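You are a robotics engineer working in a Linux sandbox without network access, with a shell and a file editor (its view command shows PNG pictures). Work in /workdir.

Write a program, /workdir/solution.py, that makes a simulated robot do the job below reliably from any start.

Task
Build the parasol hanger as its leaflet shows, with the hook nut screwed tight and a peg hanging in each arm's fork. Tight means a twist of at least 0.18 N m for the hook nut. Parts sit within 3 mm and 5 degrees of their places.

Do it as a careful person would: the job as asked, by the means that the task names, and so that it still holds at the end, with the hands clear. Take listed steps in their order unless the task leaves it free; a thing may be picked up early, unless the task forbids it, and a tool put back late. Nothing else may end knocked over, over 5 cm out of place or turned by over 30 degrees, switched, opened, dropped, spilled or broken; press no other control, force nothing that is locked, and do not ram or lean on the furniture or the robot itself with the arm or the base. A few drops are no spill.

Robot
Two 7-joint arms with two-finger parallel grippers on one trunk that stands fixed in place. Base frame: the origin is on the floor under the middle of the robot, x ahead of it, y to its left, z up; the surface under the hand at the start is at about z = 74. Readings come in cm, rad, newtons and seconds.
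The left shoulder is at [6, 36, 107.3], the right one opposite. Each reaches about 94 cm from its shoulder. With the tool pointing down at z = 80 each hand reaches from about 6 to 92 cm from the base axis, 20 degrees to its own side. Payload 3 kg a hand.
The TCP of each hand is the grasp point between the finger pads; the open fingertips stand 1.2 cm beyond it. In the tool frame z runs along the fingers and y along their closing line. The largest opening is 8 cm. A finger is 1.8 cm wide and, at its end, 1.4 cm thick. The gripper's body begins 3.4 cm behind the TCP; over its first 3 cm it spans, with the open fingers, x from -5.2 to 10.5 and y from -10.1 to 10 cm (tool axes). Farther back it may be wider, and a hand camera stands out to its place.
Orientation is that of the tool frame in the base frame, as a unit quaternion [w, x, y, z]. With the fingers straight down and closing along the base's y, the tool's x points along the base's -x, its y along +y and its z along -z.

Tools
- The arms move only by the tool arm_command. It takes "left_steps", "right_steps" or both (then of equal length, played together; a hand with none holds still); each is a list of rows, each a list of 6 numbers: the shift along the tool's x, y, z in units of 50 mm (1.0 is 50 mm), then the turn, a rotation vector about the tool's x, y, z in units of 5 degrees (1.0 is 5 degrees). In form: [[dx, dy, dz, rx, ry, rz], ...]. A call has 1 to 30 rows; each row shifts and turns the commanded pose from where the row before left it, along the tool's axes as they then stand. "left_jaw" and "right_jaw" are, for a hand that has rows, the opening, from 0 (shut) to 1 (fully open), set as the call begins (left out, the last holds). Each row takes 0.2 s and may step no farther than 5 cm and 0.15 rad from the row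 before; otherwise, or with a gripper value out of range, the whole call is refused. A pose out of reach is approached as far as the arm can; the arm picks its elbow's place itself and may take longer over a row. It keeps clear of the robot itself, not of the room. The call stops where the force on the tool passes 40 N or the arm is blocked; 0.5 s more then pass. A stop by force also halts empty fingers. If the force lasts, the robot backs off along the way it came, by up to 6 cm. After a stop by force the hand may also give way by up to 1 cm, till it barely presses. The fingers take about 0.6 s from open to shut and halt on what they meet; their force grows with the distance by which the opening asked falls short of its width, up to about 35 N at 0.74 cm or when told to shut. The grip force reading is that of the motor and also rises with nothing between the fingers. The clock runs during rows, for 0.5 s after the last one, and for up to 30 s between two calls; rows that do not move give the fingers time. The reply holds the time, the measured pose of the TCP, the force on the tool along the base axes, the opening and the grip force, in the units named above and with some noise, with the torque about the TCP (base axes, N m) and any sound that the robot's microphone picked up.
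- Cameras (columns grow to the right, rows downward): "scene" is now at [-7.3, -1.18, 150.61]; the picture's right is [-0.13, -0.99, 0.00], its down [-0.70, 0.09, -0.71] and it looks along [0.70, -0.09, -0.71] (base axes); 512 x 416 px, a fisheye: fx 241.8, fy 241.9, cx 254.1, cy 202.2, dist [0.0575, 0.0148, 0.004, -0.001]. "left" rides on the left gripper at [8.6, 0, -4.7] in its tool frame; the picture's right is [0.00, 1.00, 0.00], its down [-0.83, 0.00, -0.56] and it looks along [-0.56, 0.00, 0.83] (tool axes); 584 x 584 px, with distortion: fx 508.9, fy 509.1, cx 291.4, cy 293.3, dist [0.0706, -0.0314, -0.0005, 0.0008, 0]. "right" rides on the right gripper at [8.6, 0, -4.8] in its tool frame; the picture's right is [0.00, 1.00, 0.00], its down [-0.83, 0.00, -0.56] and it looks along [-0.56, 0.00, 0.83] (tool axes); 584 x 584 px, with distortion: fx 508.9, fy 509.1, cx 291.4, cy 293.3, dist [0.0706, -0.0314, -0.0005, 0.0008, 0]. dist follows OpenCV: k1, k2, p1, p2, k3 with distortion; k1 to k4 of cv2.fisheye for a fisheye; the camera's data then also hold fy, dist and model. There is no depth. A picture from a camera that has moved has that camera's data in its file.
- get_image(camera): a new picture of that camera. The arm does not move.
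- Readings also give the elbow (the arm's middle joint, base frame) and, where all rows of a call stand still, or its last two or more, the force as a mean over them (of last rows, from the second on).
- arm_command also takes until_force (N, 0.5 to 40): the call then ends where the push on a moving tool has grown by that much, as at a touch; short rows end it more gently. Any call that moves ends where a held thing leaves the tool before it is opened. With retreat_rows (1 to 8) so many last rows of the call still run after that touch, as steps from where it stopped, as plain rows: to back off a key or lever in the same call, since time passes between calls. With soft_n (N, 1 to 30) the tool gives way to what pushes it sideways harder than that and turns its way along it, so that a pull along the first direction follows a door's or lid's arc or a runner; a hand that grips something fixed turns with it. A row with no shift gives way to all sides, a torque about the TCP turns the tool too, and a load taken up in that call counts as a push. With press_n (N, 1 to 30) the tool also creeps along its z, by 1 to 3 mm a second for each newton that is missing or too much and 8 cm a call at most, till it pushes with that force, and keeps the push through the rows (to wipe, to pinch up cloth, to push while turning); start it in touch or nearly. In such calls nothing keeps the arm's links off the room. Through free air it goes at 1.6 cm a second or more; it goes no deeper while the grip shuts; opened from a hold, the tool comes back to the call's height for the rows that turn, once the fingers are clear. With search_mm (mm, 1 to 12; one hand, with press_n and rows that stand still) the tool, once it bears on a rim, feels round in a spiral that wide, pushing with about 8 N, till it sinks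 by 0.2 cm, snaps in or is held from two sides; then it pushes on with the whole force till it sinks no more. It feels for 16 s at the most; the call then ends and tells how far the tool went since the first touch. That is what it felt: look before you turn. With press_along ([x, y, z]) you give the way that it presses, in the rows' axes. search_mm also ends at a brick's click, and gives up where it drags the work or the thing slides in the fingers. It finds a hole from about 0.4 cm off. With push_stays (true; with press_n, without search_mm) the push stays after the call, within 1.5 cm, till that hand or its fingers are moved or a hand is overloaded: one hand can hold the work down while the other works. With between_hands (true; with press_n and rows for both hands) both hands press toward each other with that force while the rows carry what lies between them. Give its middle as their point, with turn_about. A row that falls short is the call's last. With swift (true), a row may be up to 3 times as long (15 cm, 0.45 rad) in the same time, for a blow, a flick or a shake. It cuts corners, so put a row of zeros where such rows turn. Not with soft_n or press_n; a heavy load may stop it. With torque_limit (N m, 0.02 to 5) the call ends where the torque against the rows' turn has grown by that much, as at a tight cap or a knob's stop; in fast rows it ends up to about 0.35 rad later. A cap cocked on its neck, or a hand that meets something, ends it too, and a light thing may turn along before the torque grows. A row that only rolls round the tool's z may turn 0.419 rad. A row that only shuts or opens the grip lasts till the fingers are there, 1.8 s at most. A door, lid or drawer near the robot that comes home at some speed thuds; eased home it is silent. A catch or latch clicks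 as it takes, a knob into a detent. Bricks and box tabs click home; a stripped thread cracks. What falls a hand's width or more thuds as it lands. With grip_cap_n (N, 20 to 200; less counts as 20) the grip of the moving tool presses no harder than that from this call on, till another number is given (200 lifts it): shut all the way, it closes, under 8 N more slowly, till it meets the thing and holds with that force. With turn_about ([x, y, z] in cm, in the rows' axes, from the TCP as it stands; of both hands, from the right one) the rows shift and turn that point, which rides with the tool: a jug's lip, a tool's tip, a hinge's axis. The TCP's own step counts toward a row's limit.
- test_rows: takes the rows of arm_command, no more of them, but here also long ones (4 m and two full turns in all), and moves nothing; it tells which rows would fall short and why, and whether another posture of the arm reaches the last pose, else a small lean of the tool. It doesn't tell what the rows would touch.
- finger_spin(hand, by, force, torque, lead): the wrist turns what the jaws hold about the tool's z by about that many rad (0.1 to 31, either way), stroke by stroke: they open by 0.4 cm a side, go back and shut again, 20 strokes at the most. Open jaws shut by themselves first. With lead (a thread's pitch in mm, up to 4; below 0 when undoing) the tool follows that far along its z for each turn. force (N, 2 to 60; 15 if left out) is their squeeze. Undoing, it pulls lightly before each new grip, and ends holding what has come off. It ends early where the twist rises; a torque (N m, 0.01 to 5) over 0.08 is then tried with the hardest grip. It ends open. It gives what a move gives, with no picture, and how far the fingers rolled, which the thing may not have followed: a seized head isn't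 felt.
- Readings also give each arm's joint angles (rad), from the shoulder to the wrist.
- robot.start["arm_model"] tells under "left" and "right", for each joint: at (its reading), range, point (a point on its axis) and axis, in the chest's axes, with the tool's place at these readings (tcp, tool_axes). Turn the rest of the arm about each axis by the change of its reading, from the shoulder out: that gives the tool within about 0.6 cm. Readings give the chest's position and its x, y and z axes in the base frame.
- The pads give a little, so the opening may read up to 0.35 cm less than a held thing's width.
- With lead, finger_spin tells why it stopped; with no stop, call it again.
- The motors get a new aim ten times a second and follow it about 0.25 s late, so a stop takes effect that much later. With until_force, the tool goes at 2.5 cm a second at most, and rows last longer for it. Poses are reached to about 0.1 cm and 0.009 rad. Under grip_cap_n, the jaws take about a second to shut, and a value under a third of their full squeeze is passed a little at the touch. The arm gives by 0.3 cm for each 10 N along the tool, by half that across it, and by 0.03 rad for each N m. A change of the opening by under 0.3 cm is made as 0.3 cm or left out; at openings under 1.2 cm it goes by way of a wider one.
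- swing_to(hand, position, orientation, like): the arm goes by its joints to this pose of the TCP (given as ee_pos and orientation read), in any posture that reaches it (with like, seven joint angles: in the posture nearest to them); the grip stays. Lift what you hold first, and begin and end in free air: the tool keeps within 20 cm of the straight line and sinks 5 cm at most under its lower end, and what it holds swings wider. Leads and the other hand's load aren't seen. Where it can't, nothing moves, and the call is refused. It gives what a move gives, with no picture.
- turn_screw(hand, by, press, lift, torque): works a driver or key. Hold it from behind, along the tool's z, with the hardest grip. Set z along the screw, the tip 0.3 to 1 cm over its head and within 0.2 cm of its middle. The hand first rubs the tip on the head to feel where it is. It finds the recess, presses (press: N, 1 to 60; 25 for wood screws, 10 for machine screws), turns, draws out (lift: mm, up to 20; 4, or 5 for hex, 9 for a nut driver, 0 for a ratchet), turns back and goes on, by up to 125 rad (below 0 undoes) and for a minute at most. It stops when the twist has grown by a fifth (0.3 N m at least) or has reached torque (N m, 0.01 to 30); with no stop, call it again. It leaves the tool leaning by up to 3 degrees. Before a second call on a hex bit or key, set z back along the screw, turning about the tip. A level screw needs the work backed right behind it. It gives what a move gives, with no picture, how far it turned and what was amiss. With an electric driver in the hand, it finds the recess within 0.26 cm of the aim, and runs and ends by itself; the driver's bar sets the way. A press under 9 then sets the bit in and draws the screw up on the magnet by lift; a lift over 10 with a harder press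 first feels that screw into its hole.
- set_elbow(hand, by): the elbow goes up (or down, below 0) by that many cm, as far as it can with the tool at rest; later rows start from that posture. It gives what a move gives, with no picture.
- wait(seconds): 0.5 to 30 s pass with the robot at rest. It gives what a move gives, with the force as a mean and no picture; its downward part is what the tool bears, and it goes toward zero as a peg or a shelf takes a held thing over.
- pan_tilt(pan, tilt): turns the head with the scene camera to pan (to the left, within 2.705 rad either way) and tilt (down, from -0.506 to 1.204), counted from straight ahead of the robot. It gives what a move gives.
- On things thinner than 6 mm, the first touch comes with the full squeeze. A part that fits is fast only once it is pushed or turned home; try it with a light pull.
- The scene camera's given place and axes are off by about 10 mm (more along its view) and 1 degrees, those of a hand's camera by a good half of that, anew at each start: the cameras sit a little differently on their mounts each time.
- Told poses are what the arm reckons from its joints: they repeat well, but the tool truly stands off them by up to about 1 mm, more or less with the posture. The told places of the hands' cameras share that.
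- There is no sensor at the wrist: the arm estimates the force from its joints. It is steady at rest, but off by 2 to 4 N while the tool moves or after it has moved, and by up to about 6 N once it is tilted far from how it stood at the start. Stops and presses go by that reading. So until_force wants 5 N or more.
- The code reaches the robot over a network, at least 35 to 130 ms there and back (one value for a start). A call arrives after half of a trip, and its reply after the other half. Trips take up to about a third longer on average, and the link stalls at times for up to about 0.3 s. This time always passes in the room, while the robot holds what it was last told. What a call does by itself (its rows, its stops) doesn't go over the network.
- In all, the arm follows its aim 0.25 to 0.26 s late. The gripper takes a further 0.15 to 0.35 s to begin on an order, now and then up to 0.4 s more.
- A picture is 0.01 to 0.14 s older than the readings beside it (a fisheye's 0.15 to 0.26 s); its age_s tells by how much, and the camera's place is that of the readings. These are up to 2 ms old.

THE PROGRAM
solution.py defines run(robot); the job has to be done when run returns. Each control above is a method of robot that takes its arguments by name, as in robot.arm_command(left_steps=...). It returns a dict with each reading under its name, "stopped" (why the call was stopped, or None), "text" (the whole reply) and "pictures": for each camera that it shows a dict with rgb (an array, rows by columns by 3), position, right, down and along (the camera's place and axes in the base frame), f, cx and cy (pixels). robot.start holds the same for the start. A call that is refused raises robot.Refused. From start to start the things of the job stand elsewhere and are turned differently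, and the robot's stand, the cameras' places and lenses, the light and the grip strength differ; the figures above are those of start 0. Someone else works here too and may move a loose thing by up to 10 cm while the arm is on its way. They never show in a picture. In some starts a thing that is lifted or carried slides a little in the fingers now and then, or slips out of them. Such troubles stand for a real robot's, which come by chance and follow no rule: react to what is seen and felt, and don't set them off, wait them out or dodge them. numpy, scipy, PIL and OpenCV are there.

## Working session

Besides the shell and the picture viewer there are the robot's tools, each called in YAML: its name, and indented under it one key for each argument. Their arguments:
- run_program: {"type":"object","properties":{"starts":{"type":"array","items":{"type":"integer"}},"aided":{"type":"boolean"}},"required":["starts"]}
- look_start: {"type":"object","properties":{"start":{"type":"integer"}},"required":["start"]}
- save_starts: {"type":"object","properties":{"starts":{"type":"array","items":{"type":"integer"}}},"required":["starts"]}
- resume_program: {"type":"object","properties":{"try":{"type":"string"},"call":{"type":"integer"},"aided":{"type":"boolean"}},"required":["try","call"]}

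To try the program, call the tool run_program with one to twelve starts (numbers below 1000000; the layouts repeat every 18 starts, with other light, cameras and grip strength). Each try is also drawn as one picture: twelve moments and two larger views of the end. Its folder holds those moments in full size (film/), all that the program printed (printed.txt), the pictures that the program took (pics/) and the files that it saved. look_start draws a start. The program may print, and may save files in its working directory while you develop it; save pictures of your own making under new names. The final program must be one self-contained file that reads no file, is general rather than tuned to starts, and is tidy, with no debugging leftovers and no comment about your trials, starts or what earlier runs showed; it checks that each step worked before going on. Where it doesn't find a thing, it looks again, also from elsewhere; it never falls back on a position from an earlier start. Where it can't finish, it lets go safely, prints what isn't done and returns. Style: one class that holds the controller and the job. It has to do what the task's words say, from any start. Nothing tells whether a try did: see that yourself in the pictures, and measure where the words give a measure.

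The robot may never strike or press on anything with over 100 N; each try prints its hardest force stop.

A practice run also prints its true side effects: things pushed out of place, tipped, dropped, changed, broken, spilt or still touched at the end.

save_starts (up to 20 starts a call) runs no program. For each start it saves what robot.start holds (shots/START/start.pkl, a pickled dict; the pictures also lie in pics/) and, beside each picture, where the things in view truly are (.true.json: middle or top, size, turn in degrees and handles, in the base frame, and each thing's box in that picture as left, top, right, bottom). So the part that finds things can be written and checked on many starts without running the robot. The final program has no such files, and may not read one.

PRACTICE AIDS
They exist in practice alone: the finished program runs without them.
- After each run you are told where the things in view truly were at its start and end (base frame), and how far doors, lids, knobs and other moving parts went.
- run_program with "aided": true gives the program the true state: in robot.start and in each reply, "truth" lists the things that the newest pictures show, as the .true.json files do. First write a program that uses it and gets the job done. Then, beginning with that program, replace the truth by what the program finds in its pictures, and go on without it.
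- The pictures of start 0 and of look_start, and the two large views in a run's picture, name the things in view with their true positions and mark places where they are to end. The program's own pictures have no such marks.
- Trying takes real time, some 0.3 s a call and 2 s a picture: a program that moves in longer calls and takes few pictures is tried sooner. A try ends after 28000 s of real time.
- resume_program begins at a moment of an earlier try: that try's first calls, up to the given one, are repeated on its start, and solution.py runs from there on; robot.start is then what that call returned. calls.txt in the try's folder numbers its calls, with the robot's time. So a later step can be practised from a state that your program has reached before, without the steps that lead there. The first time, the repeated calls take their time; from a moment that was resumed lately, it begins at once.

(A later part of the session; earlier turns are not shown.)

```bash
cd /workdir; cat src/00_head.py src/10_solids.py src/20_parts.py
```

```text
"""Builds the parasol hanger: post, hub, eight arms, locking disc, hook nut and eight pegs.

Lengths are in cm and poses are 4 x 4 matrices in the base frame unless said otherwise. Parts are
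located by fitting their models to the edges in the hand cameras' pictures, and every move is
checked against a model of what stands on the table.
"""
from itertools import compress, product, takewhile
from types import SimpleNamespace as Record

import cv2
import numpy as np
from scipy.optimize import least_squares
from scipy.spatial import ConvexHull, cKDTree
from scipy.spatial.transform import Rotation

X, Y, Z = np.eye(3)
inv = np.linalg.inv
norm = np.linalg.norm


# ---------------------------------------------------------------- geometry

def shift(x=0.0, y=0.0, z=0.0):
    pose = np.eye(4)
    pose[:3, 3] = x, y, z
    return pose


def twist(rotvec, about=(0, 0, 0)):
    """The turn by a rotation vector (rad) about a point."""
    pose = np.eye(4)
    pose[:3, :3] = cv2.Rodrigues(np.asarray(rotvec, float))[0]
    pose[:3, 3] = about - pose[:3, :3] @ about
    return pose


def turn(axis, degrees, about=(0, 0, 0)):
    return twist(np.radians(degrees) * np.asarray(axis, float), about)


def frame(origin, axes):
    pose = shift(*origin)
    left, _, right = np.linalg.svd(np.asarray(axes, float))
    pose[:3, :3] = left @ right
    return pose


def apply(pose, points):
    return np.asarray(points, float) @ pose[:3, :3].T + pose[:3, 3]


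def unit(vectors):
    return vectors / np.maximum(norm(vectors, axis=-1, keepdims=True), 1e-12)


def rotvec_of(pose):
    return Rotation.from_matrix(pose[:3, :3]).as_rotvec()


def angle_between(a, b):
    return np.degrees(np.arccos(np.clip(unit(a) @ unit(b), -1, 1)))


def heading(vector):
    return np.degrees(np.arctan2(vector[1], vector[0]))


def blend(a, b, share):
    """The pose that lies that share of the straight way from a to b."""
    pose = a @ twist(share * rotvec_of(inv(a) @ b))
    pose[:3, 3] = a[:3, 3] + share * (b[:3, 3] - a[:3, 3])
    return pose


def apart(a, b):
    """Distance (cm) and angle (degrees) between two poses."""
    return norm(a[:3, 3] - b[:3, 3]), np.degrees(norm(rotvec_of(inv(a) @ b)))


def close(a, b, distance, angle):
    """Whether two poses lie within that distance (cm) and angle (degrees) of each other."""
    return np.all(np.less(apart(a, b), (distance, angle)))


# ---------------------------------------------------------------- solid models

def box(xs, ys, zs):
    return np.array(list(product(xs, ys, zs)), float)


def lathe(*rings, sides=48):
    """A convex body of revolution about z from (radius, height) pairs."""
    angles = np.arange(sides) * 2 * np.pi / sides
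    return np.array([(r * np.cos(a), r * np.sin(a), z) for r, z in rings for a in angles])


def square(*rings):
    """A convex body of square section from (half width, height) pairs."""
    return np.vstack([box((-r, r), (-r, r), (z,)) for r, z in rings])


def mirrored(piece, axis):
    return [piece, piece * (1 - 2 * axis)]


def rod(a, b, radius):
    """A round bar with tapered ends, so that a chain of such bars has no sharp edges at its joints."""
    a, b = np.array(a, float), np.array(b, float)
    along, length = unit(b - a), norm(b - a)
    return apply(frame(a, np.column_stack([np.cross(Y, along), Y, along])),
                 lathe((radius - 0.07, -0.125), (radius, 0), (radius, length), (radius - 0.07, length + 0.125), sides=16))


def solid(pieces, mouths=(), tint=None):
    """A model made of convex pieces, with points along its edges and over its skin.

    A mouth is the outline of an opening in a face, given with that face's normal.
    """
    planes, edges, skin = [], [], []
    for piece in pieces:
        hull = ConvexHull(piece)
        face = np.argmax(hull.equations[:, :3] @ hull.equations[:, :3].T > 1 - 1e-7, axis=1)
        planes.append(hull.equations[np.unique(face)])
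        for i, (corners, neighbours) in enumerate(zip(hull.simplices, hull.neighbors)):
            for k, j in enumerate(neighbours):
                if i < j and face[i] != face[j]:
                    edges.append((*piece[np.delete(corners, k)], *hull.equations[[i, j], :3]))
            a, b, c = piece[corners]
            steps = int(max(norm(b - a), norm(c - a), norm(c - b)) / 0.5) + 1
            u, v = np.mgrid[:steps + 1, :steps + 1].reshape(2, -1, 1) / steps
            skin.append((a + u * (b - a) + v * (c - a))[(u + v)[:, 0] <= 1 + 1e-9])
    model = Record(planes=np.vstack(planes), first=np.cumsum([0] + [len(p) for p in planes[:-1]]),
                   pieces=pieces, corners=np.vstack(pieces), tint=tint)
    samples = []
    for a, b, n1, n2 in edges + [(a, b, normal, unit(ring.mean(0) - (a + b) / 2))
                                 for ring, normal in mouths for a, b in zip(ring, np.roll(ring, 1, 0))]:
        count = int(norm(b - a) / 0.06) + 1
        points = a + (np.arange(count)[:, None] + 0.5) / count * (b - a)
        samples.append(np.hstack([points, np.tile(np.r_[unit(b - a), n1, n2], (count, 1))]))
    samples = np.vstack(samples)
    point, n1, n2 = samples[:, :3], samples[:, 6:9], samples[:, 9:]
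    keep = np.ones(len(point), bool)
    for a, b in ((n1, n2), (n2, n1)):
        outward = unit(b - a * np.sum(a * b, axis=1, keepdims=True))
        keep &= depth_in(model, point + 0.02 * outward - 0.002 * a) < 0
    keep |= np.any([cKDTree(ring).query(point)[0] < norm(ring[0] - ring[1]) for ring, _ in mouths], axis=0) & (
        np.arange(len(point)) >= sum(int(norm(e[1] - e[0]) / 0.06) + 1 for e in edges))
    order = np.random.default_rng(0).permutation(np.flatnonzero(keep))
    model.point, model.tangent, model.n1, model.n2 = np.split(samples[order], 4, axis=1)
    model.sharp = np.sum(model.n1 * model.n2, axis=1) < 0.85
    skin = np.vstack(skin)
    skin = skin[np.argsort(-norm(skin - skin.mean(0), axis=1))]
    model.skin = skin[np.unique(np.floor(skin / 0.5), axis=0, return_index=True)[1]]
    model.middle = (model.corners.min(0) + model.corners.max(0)) / 2
    model.radius = norm(model.corners - model.middle, axis=1).max()
    return model


def depth_in(model, points):
    """How deep points lie in a model; below 0 they are at least that far outside it."""
    heights = points @ model.planes[:, :3].T + model.planes[:, 3]
    return -np.maximum.reduceat(heights, model.first, axis=1).min(axis=1)


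def first_hit(model, eye, points):
    """The share of the way from the eye to each point at which the model is met, or infinity."""
    slope = (points - eye) @ model.planes[:, :3].T
    slope[np.abs(slope) < 1e-12] = 1e-12
    share = -(model.planes[:, :3] @ eye + model.planes[:, 3]) / slope
    enter = np.maximum.reduceat(np.where(slope < 0, share, 0), model.first, axis=1)
    leave = np.minimum.reduceat(np.where(slope > 0, share, np.inf), model.first, axis=1)
    return np.where(enter < leave - 1e-5, enter, np.inf).min(axis=1)


# ---------------------------------------------------------------- the parts

def around(piece, count):
    return [apply(turn(Z, 360 * k / count), piece) for k in range(count)]


def foot_model():
    wall = [(s * x, x, z) for s in (1, -1) for x, z in ((1.43, 0.84), (1.43, 4.98), (0.92, 4.98), (0.72, 4.78), (0.72, 0.84))]
    return solid([lathe((8, 0), (7.8, 0.84), (1.5, 1.1), sides=96)] + around(np.array(wall), 4))


def post_model():
    return solid([lathe((1.6, 13.3), (1.6, 13.8)), square((0.55, 0), (0.7, 0.15), (0.7, 13.4)),
                  square((0.7, 13.7), (0.7, 15.95), (0.5, 16.15)), lathe((0.4, 16), (0.4, 18.1), (0.32, 18.2), sides=24)])


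def hub_model():
    slant, corner = np.tan(np.pi / 8), 1 / np.cos(np.pi / 8)
    half_tooth = np.array([point for inner, gap, z in ((2.05, 0.32, 0.36), (2.05, 0.32, 2.2), (2.185, 0.455, 2.4))
                           for point in ((inner, gap, z), (inner, inner * slant, z), (2.71, gap, z), (2.71, 2.71 * slant, z))])
    core = apply(turn(Z, 22.5), lathe((1.43 * corner, 0.36), (1.43 * corner, 2.2), (1.295 * corner, 2.4), sides=8))
    hole = np.vstack(around(np.array([(0.728, 0.728, 2.4)]), 4))
    return solid([lathe((2.94, 0), (2.94, 0.36)), core] + around(half_tooth, 8) + around(half_tooth * (1, -1, 1), 8),
                 [(hole, Z), (hole * (1, 1, 0), -Z)])


def arm_model():
    web = np.vstack([box((0.475, 9.45), (-0.3, 0.3), (0.04,)), box((0.475, 11.28), (-0.3, 0.3), (2,)),
                     box((11.28,), (-0.3, 0.3), (1.52,))])
    tip = np.vstack([box((13.47,), (0.3, 0.79), (1.52, 2)), box((14.17,), (0.54, 0.79), (1.78, 2.26))])
    return solid([web, box((0, 0.575), (-0.517, 0.517), (0.08, 2)), box((11.28, 12.37), (-0.79, 0.79), (1.52, 2))]
                 + mirrored(box((12.27, 13.47), (0.3, 0.79), (1.52, 2)), Y) + mirrored(tip, Y), tint="blue")


def disc_model():
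    return solid([lathe((2.9, 0), (2.9, 0.88), sides=64)],
                 [(lathe((0.45, 0.88), sides=24), Z), (lathe((0.45, 0), sides=24), -Z)])


def nut_model():
    hook = [(0, 0, 1.9), (0, 0, 3.16)] + [(-1.58 * np.cos(a), 0, 5.14 + 1.58 * np.sin(a))
                                          for a in np.radians(np.linspace(-47, 186, 11))]
    return solid([lathe((1.5, 0), (1.5, 1.48), (1.27, 2))] + [rod(a, b, 0.33) for a, b in zip(hook, hook[1:])],
                 [(lathe((0.43, 0), sides=24), -Z)], tint="blue")


def peg_model():
    leg = np.vstack([box((0.05, 0.74), (-0.6, 0.6), (2.2,)), box((0.7, 1.05), (-0.6, 0.6), (4.7,))])
    return solid([lathe((0.77, 6.35), (0.77, 7.4), (0.6, 7.6), sides=24), lathe((0.24, 2.2), (0.24, 6.45), sides=16),
                  box((-0.74, 0.74), (-0.6, 0.6), (0, 2.3))] + mirrored(leg, X), tint="pink")


def leaflet_model():
    return solid([np.vstack([box((0, 19.3), (-21, 21), (0,)), box((14.5,), (-21, 21), (26.5,))])])
```

```bash
cd /workdir; cat src/30_vision.py src/35_search.py
```

```text
# ---------------------------------------------------------------- pictures

PAD_CORNER = (1.31, 0.78, 0.665)    # the outer corner of a pad's dark side face, from the TCP of the shut hand


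def make_view(picture, camera, hidden=()):
    """A picture ready for measuring; camera is its pose and hidden lists (model, pose) before it."""
    rgb = cv2.GaussianBlur(picture["rgb"].astype(np.float32), (0, 0), 0.7)
    red, green, blue = cv2.split(rgb)
    total = red + green + blue + 30
    grain = np.median(np.abs(green - cv2.GaussianBlur(green, (0, 0), 1.5))[::3, ::3])
    tints = {"blue": np.clip((np.minimum(blue, 1.4 * green) - red) / total / 0.1 - 0.3, 0, 1),
             "pink": np.clip((red + blue - 2 * green) / total / 0.1 - 0.9, 0, 1) * (red > blue)}
    tints["pale"] = (np.clip(1.3 - (red - blue) / total / 0.16, 0, 1) * np.clip(total / 40 - 3.2, 0, 1)
                     * (1 - tints["blue"]) * (1 - tints["pink"]))
    return Record(rgb=rgb, tints=tints, faint=1.2 + 5 * grain, camera=camera, hidden=list(hidden),
                  lens=np.array([[picture["f"], 0, picture["cx"]], [0, picture["fy"], picture["cy"]], [0, 0, 1]]),
                  dist=np.asarray(picture["dist"], float), size=np.array(rgb.shape[1::-1]))


def project(view, points):
    """The pixels of points and their depths along the view."""
    local = apply(inv(view.camera), points)
    x, y = np.clip(local[:, :2] / np.maximum(local[:, 2:], 1e-3), -1.2, 1.2).T
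    k1, k2, p1, p2, k3 = view.dist
    r2 = x * x + y * y
    gain = 1 + r2 * (k1 + r2 * (k2 + r2 * k3))
    bent = np.column_stack([x * gain + 2 * p1 * x * y + p2 * (r2 + 2 * x * x),
                            y * gain + 2 * p2 * x * y + p1 * (r2 + 2 * y * y)])
    return bent * view.lens.diagonal()[:2] + view.lens[:2, 2], local[:, 2]


def sight_lines(view, pixels):
    """The directions of pixels in the camera's own axes, scaled to a depth of 1."""
    flat = cv2.undistortPoints(np.asarray(pixels, float).reshape(-1, 1, 2), view.lens, view.dist)[:, 0]
    return np.column_stack([flat, np.ones(len(flat))])


def on_plane(view, pixels, height):
    """Where the sight lines through pixels meet the level plane at that height."""
    rays = sight_lines(view, pixels) @ view.camera[:3, :3].T
    return view.camera[:3, 3] + rays * (height - view.camera[2, 3]) / np.minimum(rays[:, 2:], -1e-3)


def in_picture(view, pixels, depths, border=4):
    return (depths > 1) & np.all((pixels > border) & (pixels < view.size - 1 - border), axis=1)


def pick_values(image, pixels):
    flat = np.asarray(pixels, np.float32).reshape(len(pixels), -1, 2)
    values = cv2.remap(image, flat[..., 0], flat[..., 1], cv2.INTER_LINEAR, borderMode=cv2.BORDER_REPLICATE)
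    return values.reshape(np.shape(pixels)[:-1] + image.shape[2:])


def unhidden(view, points, others=()):
    """Which points no finger and none of the other (model, pose) pairs hides from the camera."""
    free = np.ones(len(points), bool)
    eye = view.camera[:3, 3]
    for model, pose in [(m, view.camera @ p) for m, p in view.hidden] + list(others):
        back = inv(pose)
        way, middle = unit(points - eye), apply(pose, model.middle) - eye
        near = np.flatnonzero(free & (norm(np.cross(way, middle), axis=1) < model.radius))
        if len(near):
            free[near] = first_hit(model, apply(back, eye), apply(back, points[near])) > 0.998
    return free


def outline(view, model, pose, others=(), spacing=3.0):
    """The points on a model's edges that a view shows, or None if there are hardly any."""
    eye = apply(inv(pose), view.camera[:3, 3])
    sight = unit(eye - model.point)
    face1, face2 = np.sum(sight * model.n1, axis=1), np.sum(sight * model.n2, axis=1)
    index = np.flatnonzero((face1 * face2 < 0) | (model.sharp & (face1 > 0) & (face2 > 0)))
    points = apply(pose, model.point[index])
    pixels, depths = project(view, points)
    along = project(view, apply(pose, model.point[index] + 0.01 * model.tangent[index]))[0] - pixels
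    keep = np.flatnonzero(in_picture(view, pixels, depths) & (norm(along, axis=1) * depths > 1.0))
    keep = keep[first_hit(model, eye, model.point[index[keep]]) > 0.998]
    cells = np.floor(pixels[keep] / spacing) @ (1, 4096)
    keep = keep[np.unique(cells, return_index=True)[1]]
    keep = keep[unhidden(view, points[keep], others)]
    if len(keep) < 6:
        return None
    index, pixels, depths = index[keep], pixels[keep], depths[keep]
    normal = unit(along[keep] @ [[0, 1], [-1, 0]])
    bulge = project(view, apply(pose, model.point[index] + 0.01 * (model.n1 + model.n2)[index]))[0] - pixels
    normal *= np.where(np.sum(bulge * normal, axis=1) < 0, -1, 1)[:, None]
    beside = points[keep] + (normal @ view.camera[:3, :2].T) * depths[:, None] * 3 / view.lens[0, 0]
    rim = np.isinf(first_hit(model, eye, apply(inv(pose), beside)))
    return Record(point=model.point[index], pixel=pixels, normal=normal, rim=rim)


def edge_peaks(view, line, reach, tint):
    """Offsets along each outline point's normal at which the picture has an edge, and their merits."""
    steps = np.arange(-reach - 2, reach + 2.1, 0.5)
    grid = line.pixel[:, None] + steps[:, None] * line.normal[:, None]
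    side = line.normal[:, None] @ [[0, 1], [-1, 0]]
    strips = np.stack([pick_values(view.rgb, grid + k * side) for k in (-2, -0.7, 0.7, 2)])
    slopes = strips[:, :, 2:] - strips[:, :, :-2]
    mean = slopes.mean(axis=0)
    strength = norm(mean, axis=-1)
    before, here, after = strength[:, 2:-4], strength[:, 3:-3], strength[:, 4:-2]
    offsets = steps[4:-4] + 0.25 * np.clip((after - before) / np.maximum(2 * here - before - after, 1e-6), -1, 1)
    aligned = np.clip(1.5 - 1.5 * norm(slopes - mean, axis=-1).mean(axis=0)[:, 3:-3] / (here + 1e-6), 0, 1)
    merit = ((here >= before) & (here > after)) * aligned * here ** 2 / (here ** 2 + (2 * view.faint) ** 2)
    if tint:
        colour = pick_values(view.tints[tint], grid)
        inside, outside = colour[:, :-8], colour[:, 8:]
        merit *= 0.05 + 0.95 * np.where(line.rim[:, None], inside * (1 - 0.7 * outside), np.maximum(inside, outside))
    return offsets, merit


def fit(views, model, guess, spread, others=(), reach=10, axes=None, pivot=None, spacing=3.0):
    """Lays a model onto the edges in views.

    spread holds how far the guess may be off: three shifts (cm) of the pivot and three turns
    (degrees), along axes (the base's if left out). Returns the pose, the share of the outline that
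    the pictures support, the number of outline points, a merit made of both by which to rank fits,
    and the covariance in the terms of spread.
    """
    axes = np.eye(3) if axes is None else axes[:3, :3]
    centre = apply(guess, model.middle if pivot is None else pivot)
    prior = np.diag(1 / np.r_[spread[:3], np.radians(spread[3:])] ** 2)
    state, pose, normal_matrix = np.zeros(6), guess, prior
    widths = [w for w in (24, 14, 8, 4.5) if w < reach] + [2.5, 1.5]
    for width in [reach] + widths + [None]:
        seen = []
        for view in views:
            line = outline(view, model, pose, others, spacing * (1 if (width or 0) < 5 else 1.7))
            if line is not None:
                seen.append((view, line, *edge_peaks(view, line, max(width or 0, 2.5), model.tint)))
        if not seen:
            return Record(pose=guess, support=0.0, count=0, merit=-9.0, covariance=inv(prior))
        if width is None:
            break
        for _ in range(4):
            normal_matrix, gradient = prior.copy(), -prior @ state
            for view, line, offsets, merit in seen:
                points = apply(pose, line.point)
                pixels, depths = project(view, points)
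                at = np.sum((pixels - line.pixel) * line.normal, axis=1)[:, None]
                chance = merit * np.exp(-0.5 * ((offsets - at) / (0.45 * width)) ** 2)
                total = chance.sum(axis=1)
                error = np.sum(chance * (offsets - at), axis=1) / (total + 1e-9)
                weight = total / (total + 0.25) / max(1.0, 0.35 * width) ** 2 * min(1, 80 / len(total))
                flat = apply(inv(view.camera), points)[:, :2] / depths[:, None]
                pull = np.column_stack([line.normal, -np.sum(line.normal * flat, axis=1)])
                pull = pull @ view.camera[:3, :3].T * (view.lens[0, 0] / depths[:, None])
                jacobian = np.hstack([pull @ axes, np.cross(points - centre - axes @ state[:3], pull) @ axes])
                normal_matrix += jacobian.T @ (weight[:, None] * jacobian)
                gradient += jacobian.T @ (weight * error)
            state += np.linalg.solve(normal_matrix, gradient)
            pose = shift(*(axes @ state[:3])) @ twist(axes @ state[3:], centre) @ guess
    hits = np.concatenate([(merit * (np.abs(offsets) < 1.1)).max(axis=1) for _, _, offsets, merit in seen])
    return Record(pose=pose, support=hits.mean(), count=len(hits), merit=(hits.mean() - 0.25) * np.sqrt(len(hits)),
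                  covariance=inv(normal_matrix))


def best_of(results):
    return max(results, key=lambda result: result.merit)


def doubled(x, y):
    """Directions with their angles doubled, so that opposite ones agree and crossing ones cancel."""
    return np.stack([x * x - y * y, 2 * x * y], axis=-1)


def alignments(view, model, guess, others, reach):
    """The guess, shifted across a view by up to reach (cm) to where its outline runs along edges."""
    line = outline(view, model, guess, others, 8)
    if line is None:
        return []
    dx, dy = cv2.Sobel(view.rgb, -1, 1, 0) / 4, cv2.Sobel(view.rgb, -1, 0, 1) / 4
    edges = cv2.GaussianBlur(doubled(dx, dy).sum(axis=2), (0, 0), 1.5)
    edges /= cv2.GaussianBlur((dx * dx + dy * dy).sum(axis=2), (0, 0), 1.5)[..., None] + (2 * view.faint) ** 2
    if model.tint:
        edges *= cv2.dilate(view.tints[model.tint], np.ones((9, 9)))[..., None]
    scale = view.lens[0, 0] / np.mean(project(view, apply(guess, line.point))[1])
    steps = np.arange(-reach * scale, reach * scale, 2)
    shifts = np.stack(np.meshgrid(steps, steps), axis=-1)
    score = sum(pick_values(edges, pixel + shifts) @ way for pixel, way in zip(line.pixel, doubled(*line.normal.T)))
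    peaks = score == cv2.dilate(score, np.ones((7, 7)))
    return [shift(*(view.camera[:3, :2] @ offset / scale)) @ guess for offset in shifts[peaks][np.argsort(-score[peaks])[:3]]]


def finger_model(width):
    """The two fingers as the hand's camera sees them, in the tool's frame."""
    y = width / 2
    return solid(mirrored(np.vstack([box((-1.35, 1.35), (y, y + 1.3), (0.7,)), box((-1.35, 1.35), (y, y + 1.4), (-0.7,)),
                                     box((-0.9, 0.9), (y, y + 1.3), (1.1,))]), Y)
                 + mirrored(np.vstack([box((-1.35, 1.35), (y, y + 1.4), (-0.7,)), box((-1.35, 1.35), (y, y + 3), (-3.4,))]), Y))


def pad_offset(view, width):
    """Where the finger pads seem to be, for a view whose camera is given in the tool's frame."""
    x, y, z = PAD_CORNER
    model = solid(mirrored(box((x - 0.3, x), (width / 2, width / 2 + y), (z - 1.41, z)), Y))
    keep = np.all(np.abs(model.point + (0, 0, 2)) > (x - 0.01, width / 2 + 0.25, z + 0.75), axis=1)
    for name in ("point", "tangent", "n1", "n2", "sharp"):
        setattr(model, name, getattr(model, name)[keep])
    grey = np.log(cv2.GaussianBlur(view.rgb.sum(axis=2), (0, 0), 2) + 30)
    offsets = np.mgrid[-1.8:1.81:0.1, -1.8:1.81:0.1, -3:3.01:0.2].reshape(3, -1).T @ view.camera[:3, :3].T
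    contrast = np.zeros(len(offsets))
    for point, outward in zip(model.point[:24], unit((model.n1 + model.n2) * (0, 1, 1))):
        outside, inside = (pick_values(grey, project(view, point + step * outward + offsets)[0].reshape(37, -1, 2))
                           for step in (0.12, -0.12))
        contrast += np.clip(outside - inside, -1, 0.7).ravel()
    return fit([view], model, shift(*offsets[contrast.argmax()]), (0.3, 0.3, 0.3, 0.01, 0.01, 0.01), reach=8)


# ---------------------------------------------------------------- finding things on the table

CELL = 0.3
GROUND = np.moveaxis(np.mgrid[20:106:CELL, -70:70:CELL], 0, -1)    # the part of the table within the arms' reach


def rest(model, tilt, step=15, period=360, mark=None):
    """A way to lie on the table, with the mark that shows it from above at each heading."""
    mark = [apply(tilt, piece) for piece in mark or model.pieces]
    low, high = np.vstack(mark).min(axis=0), np.vstack(mark).max(axis=0)
    middle, floor = (low + high) / 2, apply(tilt, model.corners)[:, 2].min()
    half = int((norm(high[:2] - low[:2]) / 2 + 2) / CELL)
    headings, stencils = np.arange(0, period, step), []
    for angle in headings:
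        blank = np.ones((2 * half + 1,) * 2, np.uint8)
        for piece in mark:
            cells = apply(turn(Z, angle), piece - middle)[:, 1::-1] / CELL + half
            cv2.fillConvexPoly(blank, cv2.convexHull(np.int32(16 * cells)), 0, shift=4)
        away = cv2.distanceTransform(blank, cv2.DIST_L2, 3) * CELL
        inside, halo = away == 0, (away > 0.55) & (away < 1.6)
        stencils.append(np.float32(inside / inside.sum() - halo / halo.sum()))
    return Record(pose=shift(-middle[0], -middle[1], -floor) @ tilt, height=middle[2] - floor,
                  headings=headings, stencils=stencils)


def plan_view(views, images, weights, height):
    """The weighted mean of images, one for each view, as seen from above on a level plane."""
    points = np.column_stack([GROUND.reshape(-1, 2), np.full(GROUND.size // 2, height)])
    total, sum_of_weights = np.zeros(GROUND.shape[:2], np.float32), 1e-3
    for view, image, weight in zip(views, images, weights):
        pixels, depths = project(view, points)
        seen = in_picture(view, pixels, depths).reshape(total.shape)
        pixels = pixels.reshape(GROUND.shape)
        weight = seen * pick_values(weight, pixels / 4)
        total += weight * pick_values(cv2.GaussianBlur(image, (0, 0), 1), pixels)
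        sum_of_weights = sum_of_weights + weight
    nearby = cv2.GaussianBlur(total, (0, 0), 10) / cv2.GaussianBlur(sum_of_weights, (0, 0), 10)
    return (total + 0.1 * nearby) / (sum_of_weights + 0.1), sum_of_weights > 0.5


def open_ground(view, table, others):
    """A quarter-size mask of where a view shows neither the fingers nor those other things."""
    pixels = np.mgrid[:view.size[0]:4, :view.size[1]:4].T
    free = unhidden(view, on_plane(view, pixels.reshape(-1, 2), table), others).reshape(pixels.shape[:2])
    return cv2.erode(np.float32(free), np.ones((3, 3)))


def best_views(views, point, count):
    """The views that have a point nearest to their middle."""
    offsets = [angle_between(point - view.camera[:3, 3], view.camera[:3, 2]) for view in views]
    return [views[i] for i in np.argsort(offsets)[:count] if offsets[i] < 40]


def search(views, kind, rests, count, table, known):
    """The poses of up to count things of a kind that rest in those ways, besides the known things."""
    others = [(thing.kind.model, thing.pose) for thing in known]
    alike = [pair for pair, thing in zip(others, known) if kind.colour in (thing.kind.colour, "pale") or thing.kind.name == "leaflet"]
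    masks = [open_ground(view, table, alike) for view in views]
    tries, found = [], []
    scores = np.empty((sum(len(way.headings) for way in rests), *GROUND.shape[:2]), np.float16)
    for way in rests:
        colour, seen = plan_view(views, [view.tints[kind.colour] for view in views], masks, table + way.height)
        for angle, stencil in zip(way.headings, way.stencils):
            scores[len(tries)] = seen * cv2.filter2D(colour, -1, stencil, borderType=cv2.BORDER_REPLICATE)
            tries.append((way, angle))
    peaks = np.float32(scores.max(axis=0))
    for _ in range(2 * count + 8):
        cell = np.unravel_index(peaks.argmax(), peaks.shape)
        sure = [result.peak for result in found if result.support > 1.3 * kind.proof]
        if peaks[cell] < (0.75 * min(sure) if len(sure) >= count else 0.12):
            break
        near = tuple(slice(max(c - 8, 0), c + 9) for c in cell)
        local, spots = scores[:, near[0], near[1]].reshape(len(tries), -1), GROUND[near].reshape(-1, 2)
        best, guesses = local.max(axis=1), []
        for i in np.argsort(-best):
            way, angle = tries[i]
            rivals = [(a, score) for w, a, score, _ in guesses if w is way]
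            if best[i] > 0.4 * peaks[cell] and all(abs(a - angle) > 14 and best[i] > 0.75 * score for a, score in rivals):
                guesses.append((way, angle, best[i], shift(*spots[local[i].argmax()], table) @ turn(Z, angle) @ way.pose))
        chosen = best_views(views, np.r_[GROUND[cell], table + guesses[0][0].height], 4)
        rough = [fit(chosen[:2], kind.model, guess, kind.spread, others, spacing=5) for *_, guess in guesses]
        rough.sort(key=lambda result: -result.merit)
        result = best_of(fit(chosen, kind.model, result.pose, kind.spread, others, reach=6) for result in rough[:3])
        taken = np.r_[GROUND[cell], table][None]
        if result.support > kind.proof and result.count > 40:
            taken = np.vstack([taken, apply(result.pose, kind.model.skin)])
            if all(overlap(kind.model, result.pose, earlier.pose) < 0.25 for earlier in found):
                result.peak = peaks[cell]
                found.append(result)
                others.append((kind.model, result.pose))
        peaks[cKDTree(taken[:, :2]).query(GROUND, distance_upper_bound=2)[0] < 2] = 0
    return [result.pose for result in sorted(found, key=lambda result: -result.support)[:count]]


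def find_leaflet(views, model, table):
    """The leaflet's pose, from the long pale edge on which it stands, or None."""
    masks = [open_ground(view, table, ()) for view in views]
    pale = plan_view(views, [view.tints["pale"] for view in views], masks, table)[0]
    best, guess = 0.3, None
    for angle in range(-40, 41, 4):
        depth, across = np.moveaxis(np.mgrid[-80:81, -80:81].T.swapaxes(0, 1) * CELL @ turn(Z, angle)[:2, :2], -1, 0)
        sheet = (depth > 0) & (depth < 4) & (np.abs(across) < 21)
        border = (depth > -3) & (depth < 4) & (np.abs(across) < 25) & ~sheet
        score = cv2.filter2D(pale, -1, np.float32(sheet / sheet.sum() - border / border.sum()), borderType=cv2.BORDER_CONSTANT)
        if score.max() > best:
            best, guess = score.max(), shift(*GROUND.reshape(-1, 2)[score.argmax()], table) @ turn(Z, angle)
    return guess if guess is None else fit(views, model, guess, (1, 1, 0.02, 0.02, 0.02, 3), reach=14, spacing=6).pose


def overlap(model, pose, other):
    """The share of a model's skin at one pose that lies on or in the same model at another."""
    return np.mean(depth_in(model, apply(inv(other) @ pose, model.skin[::3])) > -0.3)
```

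```bash
cd /workdir; cat src/38_kinds.py src/40_limbs.py src/45_room.py
```

```text
# ---------------------------------------------------------------- what is known of each kind of thing

LEANS = (0, 12, 24, 36)    # degrees about the closing line; above 0 the camera rises
SKEWS = list(product((0, -15, 15, -30, 30), (0, -8, 8, -15, 15, -22, 22), (0,)))
ASIDES = list(product((0, -15, 15), (0, -8, 8), (-1, 1)))


def level(step, period=360):
    return [turn(Z, angle)[:3, 0] for angle in range(0, period, step)]


def grips(tips, approach, closings, width, leans=LEANS, cost=0.0):
    """Ways to hold a part, as tool poses in its frame; tips is where the fingertips end.

    entry is the pose in which the fingers shut, and pose the one in which they then hold the part.
    """
    result = []
    for closing, lean in product(closings, leans):
        sin, cos = np.sin(np.radians(abs(lean))), np.cos(np.radians(lean))
        dip = max(0.9 * sin + 1.2 * cos, 1.35 * sin + 0.7 * cos)
        pose = frame(tips, np.column_stack([np.cross(closing, approach), closing, approach])) @ shift(z=-dip) @ turn(Y, lean)
        result.append(Record(pose=pose, entry=pose, width=width, opening=min(width + 1.8, 8), cost=cost + (lean / 20) ** 2))
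    return result


def handle(point, closings, width, depth, gap=0.8, short=0.0, cost=0.5):
    """A place to lift a part by: the fingertips go that deep past the point, with that gap on either side.

    In a narrow place the part itself may stop them that much short.
    """
    return Record(point=point, closings=np.vstack([closings, np.negative(closings)]), width=width, depth=depth, gap=gap, short=short,
                  cost=cost)


def carrying_grips(thing, skews=SKEWS[:1]):
    """Ways to lift a thing by its handles from above, however it lies.

    A skew is a yaw and a roll (degrees) of the closing line off the handle's own, and a side to
    which the wide open hand stands off. The fingers then turn or slide the thing as they shut,
    which lets the wide hand into tight places.
    """
    up, skin, result = thing.pose[2, :3], thing.kind.model.skin, []
    floor = min(thing.kind.model.corners @ up)
    for place in thing.kind.handles:
        slopes = np.abs(place.closings @ up)
        for closing, (yaw, roll, side) in product(place.closings[slopes < min(slopes.min() + 0.02, 0.4)], skews):
            line = apply(turn(up, yaw) @ turn(unit(np.cross(up, closing)), roll), closing)
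            nearest = place.closings[(place.closings @ line).argmax()]
            mismatch = angle_between(line, nearest)
            least = min(place.width + 2 * place.gap + mismatch / 20, 8)
            opening = 8 if side else least
            depth = min(place.depth, place.point @ up - floor - 0.2 - (least / 2 + 1.4) * abs(line @ up))
            approach = unit(line * (line @ up) - up)
            for grip in grips(place.point + depth * approach, approach, [line], place.width, (0, 12, 24, 36, 48), place.cost + mismatch / 5):
                grip.pose = turn(unit(np.cross(line, nearest)), mismatch, place.point) @ grip.entry
                sweep = [(grip.entry @ shift(y=side * (span - least) / 2), span) for span in np.linspace(least, opening, 1 + 4 * abs(side))]
                grip.entry, grip.opening = sweep[-1]
                if depth > 0.1 and all(hand_room(apply(inv(tool), skin + place.short * approach), span) > 0 for tool, span in sweep):
                    result.append(grip)
    return result


def make_kinds():
    """For each kind: its model, how it lies, how it is held, and its seats in the parent part.

    A seat's way lists the offsets from it through which the part comes. At the first, the part's
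    nose is caught in the parent. At the last, or that far aside where the part would hide its seat,
    the camera measures the part against its parent. play is how far (cm, degrees) a part that is
    home may seem to be off its seat, proof the share of its outline that a picture has to show, and
    twins and spins are the poses and turns in which it looks much the same.
    """
    def kind(name, count, model, rests, lean=2, proof=0.42, fallen=(), **more):
        usual = {"twins": (), "spins": (), "nose": (0, 0, 0), "push": 0.1, "aside": 0, "play": (0.45, 5)}
        return name, Record(name=name, count=count, model=model, colour=model.tint or "pale", proof=proof,
                            rests=[rest(model, *way) for way in rests], fallen=[rest(model, *way) for way in fallen],
                            spread=(1, 1, 0.5, lean, lean, 10), **{**usual, **more})

    def turned(seat, step):
        return [seat @ turn(Z, angle) for angle in range(0, 360, step)]

    def above(*heights):
        return [shift(z=height) for height in heights]

    upright = np.eye(4)
    post, peg, nut = post_model(), peg_model(), nut_model()
    return dict([
        kind("leaflet", 1, leaflet_model(), []),
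        kind("foot", 1, foot_model(), [(upright, 15, 90, [lathe((8, 0.9))])], 0.3),
        kind("arm", 8, arm_model(), [(turn(X, roll), 6) for roll in (0, 94, -94)], 6, 0.36, [(turn(X, 180), 6)],
             grips=grips((4, 0, 0.95), -Z, [Y], 0.6) + grips((6, 0, 0.95), -Z, [Y], 0.6, cost=1),
             handles=[handle((x, 0, 1.45), [Y], 0.6, 0.5) for x in (2.2, 4.5, 7, 9.3)]
             + [handle((0.3, 0, 1.45), [Y], 1.03, 0.5), handle((12, 0, 1.85), [Y], 1.58, 0.9, cost=3)]
             + [handle((x, 0, 1.02), [Z], 1.96, 1) for x in (2, 5.5, 8.6)],
             twins=[turn(X, 180, (0, 0, 1.02))], parent="hub", push=0.05, play=(0.45, 8),
             way=[shift(z=1.1), shift(0.1, 0, 2.35), shift(0.1, 0, 3.4)],
             seats=[[turn(Z, angle) @ shift(1.5, 0, 0.32)] for angle in range(0, 360, 45)]),
        kind("nut", 1, nut, [(turn(X, 99.3) @ turn(Z, -8),), (turn(X, 99.3) @ turn(Z, 188),), (upright, 30, 360, nut.pieces[:1])],
             6, 0.33, grips=grips((0, 0, 5.45), -Z, [Y, -Y], 0.66, [0]),
             handles=[handle((0, 0, 0.85), level(3, 180), 3, 1), handle((0, 0, 6.5), [Y], 0.66, 1.1)]
             + [handle((0, 0, 5.14), [turn(Y, angle)[:3, 0]], 3.8, 1) for angle in range(-45, 46, 15)]
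             + [handle((0, y, 1), [Z], 2, 0.35, cost=2) for y in (1, -1)]
             + [handle((0, 0, 6.68), [Z], 0.75, 0.3, 0.25, 0.5, 5)],
             twins=[turn(Z, 180)], spins=range(15, 360, 15), parent="disc", play=(0.5, 180),
             way=above(0.5, 1.5, 4), seats=[turned(shift(z=0.88), 30)]),
        kind("peg", 8, peg, [(upright, 30, 180, peg.pieces[:1])], 3, 0.3, [(turn(X, 90),), (turn(Y, 86),)],
             grips=grips((0, 0, 6.5), -Z, level(30), 1.5, (0, 20, 40, 55)),
             handles=[handle((0, 0, 1.3), [X], 1.48, 1), handle((0, 0, 1.3), [Y], 1.2, 1)],
             twins=[turn(Z, angle) for angle in (45, 90, 135)], parent="arm", nose=(0, 0, 6), push=-0.1, aside=3, play=(0.3, 5),
             way=[shift(z=0.65), shift(3, 0, 0.65), shift(3, 0, 7.5)], seats=[turned(shift(12.72, 0, -4.35), 180)]),
        kind("disc", 1, disc_model(), [(upright, 1, 1)], proof=0.5,
             grips=grips((0, 0, 0.25), -Z, level(30), 5.8), handles=[handle((0, 0, 0.44), level(10, 180), 5.8, 0.3)],
             parent="hub", way=above(1.1, 2.35, 5.5), seats=[turned(shift(z=2.4), 45)]),
        kind("hub", 1, hub_model(), [(upright, 15, 90, [lathe((2.8, 2))]), (turn(X, 180), 15, 90, [lathe((2.9, 0))])],
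             grips=grips((0, 0, 0.55), -Z, level(45), 5.42), handles=[handle((0, 0, 1.3), level(15, 180), 5.7, 0.7)],
             twins=[turn(Z, 45)] + turned(turn(X, 180, (0, 0, 1.2)), 45)[:2],
             parent="post", way=above(1.3, 4.8, 7.5), seats=[turned(shift(z=13.8), 90)]),
        kind("post", 1, post, [(upright, 30, 90, post.pieces[:1])], 1, fallen=[(turn(X, 86), 6)],
             grips=grips((0, 0, 13.95), -Z, level(90), 1.4), handles=[handle((0, 0, 7), [X, Y], 1.4, 1)],
             twins=[turn(Z, 45)], parent="foot", way=above(2.9, 4.35, 6), seats=[turned(shift(z=1.15), 90)]),
    ])
# ---------------------------------------------------------------- the robot's arms

STRAIGHT_ELBOW = 0.5    # rad: the elbow's reading when the arm is stretched out


def make_limb(model, chest):
    """An arm's joints in the base frame, from the robot's description of them."""
    axes = unit(np.array(model["axis"]) @ chest[:3, :3].T)
    low, high = np.transpose(model["range"])
    low[3] = max(low[3], STRAIGHT_ELBOW)
    return Record(at=np.array(model["at"]), low=low, high=high, axes=axes, points=apply(chest, model["point"]),
                  skews=np.cross(np.eye(3), axes[:, None]),
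                  tool=chest @ frame(model["tcp"], np.transpose(model["tool_axes"])))


def forward(limb, joints):
    """Tool poses, joint places and joint axes for rows of joint angles."""
    angle = (np.atleast_2d(joints) - limb.at)[..., None, None]
    turns = np.eye(3) + np.sin(angle) * limb.skews + (1 - np.cos(angle)) * (limb.skews @ limb.skews)
    steps = np.tile(np.eye(4), turns.shape[:2] + (1, 1))
    steps[..., :3, :3] = turns
    steps[..., :3, 3] = limb.points - np.einsum("nkij,kj->nki", turns, limb.points)
    for k in range(1, 7):
        steps[:, k] = steps[:, k - 1] @ steps[:, k]
    points = np.einsum("nkij,kj->nki", steps[..., :3, :3], limb.points) + steps[..., :3, 3]
    return steps[:, 6] @ limb.tool, points, np.einsum("nkij,kj->nki", steps[..., :3, :3], limb.axes)


def strain(limb, joints):
    """How awkward postures are, and the slope of that: joints near their stops, an elbow swung out."""
    room_low, room_high = joints - limb.low, limb.high - joints
    near_low, near_high = np.maximum(0.5 - room_low, 0), np.maximum(0.5 - room_high, 0)
    swung = joints * (0, 0, 0.5, 0, 0.15, 0, 0)
    return np.sum(8 * (near_low ** 2 + near_high ** 2) + swung * joints, axis=-1), 16 * (near_high - near_low) + 2 * swung


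def solve_joints(limb, tools, seeds, rounds=40):
    """Joint angles that reach the tool poses from the seeds, and whether they do."""
    joints = np.array(seeds, float)
    for left in range(rounds, -1, -1):
        now, points, axes = forward(limb, joints)
        error = np.hstack([(tools[:, :3, 3] - now[:, :3, 3]) / 40,
                           Rotation.from_matrix(tools[:, :3, :3] @ now[:, :3, :3].swapaxes(1, 2)).as_rotvec()])
        if not left:
            return joints, norm(error, axis=1) < 0.002
        effects = np.concatenate([np.cross(axes, now[:, None, :3, 3] - points) / 40, axes], axis=2)
        jacobian = effects.swapaxes(1, 2)
        effects = effects * np.clip(np.minimum(joints - limb.low, limb.high - joints) / 0.4, 0, 1)[..., None] ** 2
        ease = np.clip(-0.12 * strain(limb, joints)[1], -0.1, 0.1) * (left > 6)
        wanted = error[..., None] - jacobian @ ease[..., None]
        step = ease + (effects @ np.linalg.solve(jacobian @ effects + 0.0005 * np.eye(6), wanted))[..., 0]
        step /= np.maximum(np.abs(step).max(axis=1, keepdims=True) / 0.5, 1)
        joints = np.clip(joints + step, limb.low + 0.08, limb.high - 0.08)


def postures(limb, tools, swings=(0,)):
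    """The least awkward posture for each tool pose and its strain, infinite out of reach.

    The search sets out from postures with the elbow swung out by each of those angles.
    """
    tools = np.asarray(tools)
    wrists = tools[:, :3, 3] - 20 * tools[:, :3, 2] - limb.points[0]
    seeds = np.array([[(-0.5 * swing, 0.4, swing, 1.6, 0, 1.1, roll)] * len(tools) for swing in swings
                      for roll in limb.low[6] + np.array([0.15, 0.5, 0.85]) * (limb.high - limb.low)[6]])
    seeds[..., 0] += np.arctan2(wrists[:, 1], wrists[:, 0]) * limb.axes[0, 2]
    joints, reached = solve_joints(limb, np.tile(tools, (len(seeds), 1, 1)), seeds.reshape(-1, 7))
    cost = np.where(reached, strain(limb, joints)[0], np.inf).reshape(len(seeds), -1)
    return joints.reshape(seeds.shape)[cost.argmin(axis=0), np.arange(len(tools))], cost.min(axis=0)


# ---------------------------------------------------------------- keeping clear

BODY = np.array([((-2.1, -10.2, -6.4), (2.1, 10.2, -3.4)), ((-3.2, -10.4, -11), (3.2, 10.4, -6.4)),
                 ((-3.2, -8.7, -14.5), (3.2, 8.7, -11)), ((-5.2, -1.6, -8), (0, 1.6, -4.3)),
                 ((7, -1.7, -7.5), (10.6, 1.7, -3.4)), ((2, -1.3, -10), (8, 1.3, -5.5)), ((-4.2, -4.2, -29), (4.2, 4.2, -10.5))])
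FINGER = np.array([((-0.9, 0, 0.7), (0.9, 1.4, 1.2)), ((-1.35, 0, -0.7), (1.35, 1.45, 0.7)),
                   ((-1.35, 0, -3.4), (1.35, 2.6, -0.7))])
# balls: the share of the way from the wrist to the elbow, the offset along the wrist's axis, the radius
FOREARM = np.array([(0, 0, 5.5), (0, 8, 5.5), (0.2, 8, 4.5), (0.4, 7, 5), (0.6, 3, 6.5), (0.8, 0, 6.5), (1, 0, 7)])
HOLDER_HEIGHT = 3.6    # the tallest of the parts' holders, which are seen only as edges on the table
HOLDER_BASE = 1.2    # the height of their base plates


def fill(boxes, step):
    return np.vstack([box(*(np.linspace(low, high, int((high - low) / step) + 2) for low, high in limits.T)) for limits in boxes])


BODY_POINTS, FINGER_POINTS = fill(BODY, 1.5), fill(FINGER, 0.5)


def finger_points(opening):
    return np.vstack(mirrored(FINGER_POINTS + (0, opening / 2, 0), Y))


def hand_points(opening):
    return np.vstack([BODY_POINTS, finger_points(opening)])


def distance_to(boxes, points):
    outside = np.maximum(np.maximum(boxes[:, 0] - points[:, None], points[:, None] - boxes[:, 1]), 0)
    return np.sqrt(np.einsum("nki,nki->nk", outside, outside).min(initial=1e4))


def hand_room(points, opening):
    """The room to spare between a hand and points in its tool frame; below 0 they are too near."""
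    beside = np.column_stack([points[:, 0], np.abs(points[:, 1]) - opening / 2, points[:, 2]])
    return min(distance_to(BODY, points) - 0.35, 3 * distance_to(FINGER, beside[points[:, 2] > -6]) - 0.75)


def cells_under(points):
    return tuple(np.clip(np.int32((points[:, :2] - GROUND[0, 0]) / CELL + 0.5), 0, np.array(GROUND.shape[:2]) - 1).T)


def distance_map(points):
    """For each cell of the table, how far it is from the nearest cell under one of the points."""
    free = np.ones(GROUND.shape[:2], np.uint8)
    free[cells_under(points)] = 0
    return cv2.distanceTransform(free, cv2.DIST_L2, 3) * CELL


def tool_room(scene, tool, opening):
    """The room to spare round a hand."""
    if apply(tool, finger_points(opening))[:, 2].min() < scene.table - 0.15:
        return -1.0
    body = apply(tool, BODY_POINTS)
    room = np.min(body[:, 2] - scene.holder * (scene.off_holders[cells_under(body)] < 0.7)) - scene.table - 0.4
    if room < 0:
        return room
    near = scene.tree.data[scene.tree.query_ball_point(apply(tool, (0, 0, -11)), 21, return_sorted=False)]
    near = apply(inv(tool), near)
    return min(2 * room, hand_room(near[np.all(np.abs(near[:, :2] - (2.5, 0)) < (11.5, 13.5), axis=1)], opening), 3)


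def meets_holder(scene, tool, opening):
    """Whether the fingertips would come down where a holder's base plate may lie."""
    points = apply(tool, finger_points(opening))
    return np.any((points[:, 2] < scene.table + HOLDER_BASE) & (scene.off_holders[cells_under(points)] == 0))


def limb_room(scene, limb, joints):
    """The room to spare round the forearm for rows of joint angles; the two arms are mirror images."""
    _, points, axes = forward(limb, joints)
    wrist, elbow, side = points[:, 5, None], points[:, 3, None], axes[:, 5, None] * limb.axes[0, 2]
    centres = wrist + FOREARM[:, :1] * (elbow - wrist) + FOREARM[:, 1:2] * side
    gaps = np.minimum(scene.tree.query(centres, distance_upper_bound=12)[0], centres[..., 2] - scene.table - HOLDER_HEIGHT)
    return np.min(gaps - FOREARM[:, 2], axis=1) - 0.8


def way_costs(scene, limb, ways, openings):
    """What it costs an arm to follow each way, a list of tool poses: infinite if it cannot."""
    ways = np.asarray(ways)
    joints, costs = postures(limb, ways[:, 0])
    least = np.full(len(ways), np.inf)
    for k in range(ways.shape[1]):
        open_ways = np.flatnonzero(np.isfinite(costs))
        if not len(open_ways):
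            break
        joints[open_ways], reached = solve_joints(limb, ways[open_ways, k], joints[open_ways], 14 if k else 0)
        room = np.minimum([tool_room(scene, ways[i, k], openings[i]) for i in open_ways], limb_room(scene, limb, joints[open_ways]))
        least[open_ways] = np.minimum(least[open_ways], room)
        costs[open_ways[~reached | (room <= 0)]] = np.inf
    return costs + 1.5 * np.maximum(1.8 - least, 0) ** 2


def backed_off(poses):
    """A way with two more poses, by which the hand comes to its far end."""
    return poses + [poses[-1] @ shift(z=-6), poses[-1] @ shift(z=-12)]


def swing_room(scene, limb, first, last, opening, load, needed):
    """The least room to spare while the joints go straight from first to last with a load of points."""
    joints = np.linspace(first, last, int(np.abs(last - first).max() / 0.07) + 3)
    tools = forward(limb, joints)[0]
    carried = np.vstack([apply(tool, load) for tool in tools])
    room = min(limb_room(scene, limb, joints).min(), scene.tree.query(carried, distance_upper_bound=9)[0].min() - 0.5,
               carried[:, 2].min() - scene.table - HOLDER_HEIGHT + 0.5)
    for tool in tools:
        if room > needed:
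            room = min(room, tool_room(scene, tool, opening))
    return room


def tops(skin):
    """Places on top of a thing, about a finger's width apart."""
    places = []
    for point in skin[np.argsort(norm(skin - skin.mean(axis=0), axis=1))]:
        if all(norm(point[:2] - place[:2]) > 2 for place in places):
            near = skin[norm(skin[:, :2] - point[:2], axis=1) < 1.2]
            places.append(np.r_[near[:, :2].mean(axis=0), near[:, 2].max()])
    return places


def covered(thing, others):
    """Whether another thing lies on this one."""
    skin = apply(thing.pose, thing.kind.model.skin)
    tree = cKDTree(skin[:, :2])
    for other in others:
        points = apply(other.pose, other.kind.model.skin)
        pairs = tree.sparse_distance_matrix(cKDTree(points[:, :2]), 0.3, output_type="ndarray")
        if len(pairs) > 20 and 0.3 < np.mean(points[pairs["j"], 2] - skin[pairs["i"], 2]) < 6:
            return True
    return False


def bare_ground(views, table, known):
    """For each cell of the table, how far it is from edges that no known thing accounts for."""
    edges = []
    for view in views:
        shade = cv2.GaussianBlur(np.log(view.rgb + 10), (0, 0), 1.2)
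        edges.append(np.hypot(cv2.Sobel(shade, -1, 1, 0), cv2.Sobel(shade, -1, 0, 1)).max(axis=2))
    others = [(thing.kind.model, thing.pose) for thing in known]
    masks = [cv2.erode(open_ground(view, table, others), np.ones((3, 3))) for view in views]
    busy = plan_view(views, edges, masks, table)[0]
    seen = plan_view(views, edges, [open_ground(view, table, ()) for view in views], table)[1]
    return cv2.distanceTransform(np.uint8(seen & (busy < 0.25)), cv2.DIST_L2, 3) * CELL


def holder_distance(bare, table, known):
    """For each cell of the table, how far it is from a holder: a wide patch of edges that are not a lying thing's shadow."""
    def disc(radius):
        return cv2.getStructuringElement(cv2.MORPH_ELLIPSE, (2 * round(radius / CELL) + 1,) * 2)

    skins = [apply(thing.pose, thing.kind.model.skin) - (0, 0, table) for thing in known]
    away = distance_map(np.vstack([[(0, 0, 0)]] + [skin for skin in skins if skin[:, 2].min() < 0.3 and skin[:, 2].max() < 6]))
    patches = cv2.morphologyEx(np.uint8((bare == 0) & (away > 1.3)), cv2.MORPH_CLOSE, disc(2.7)) * (away > 0.3)
    return cv2.distanceTransform(1 - cv2.morphologyEx(patches, cv2.MORPH_OPEN, disc(1.8)), cv2.DIST_L2, 3) * CELL
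```

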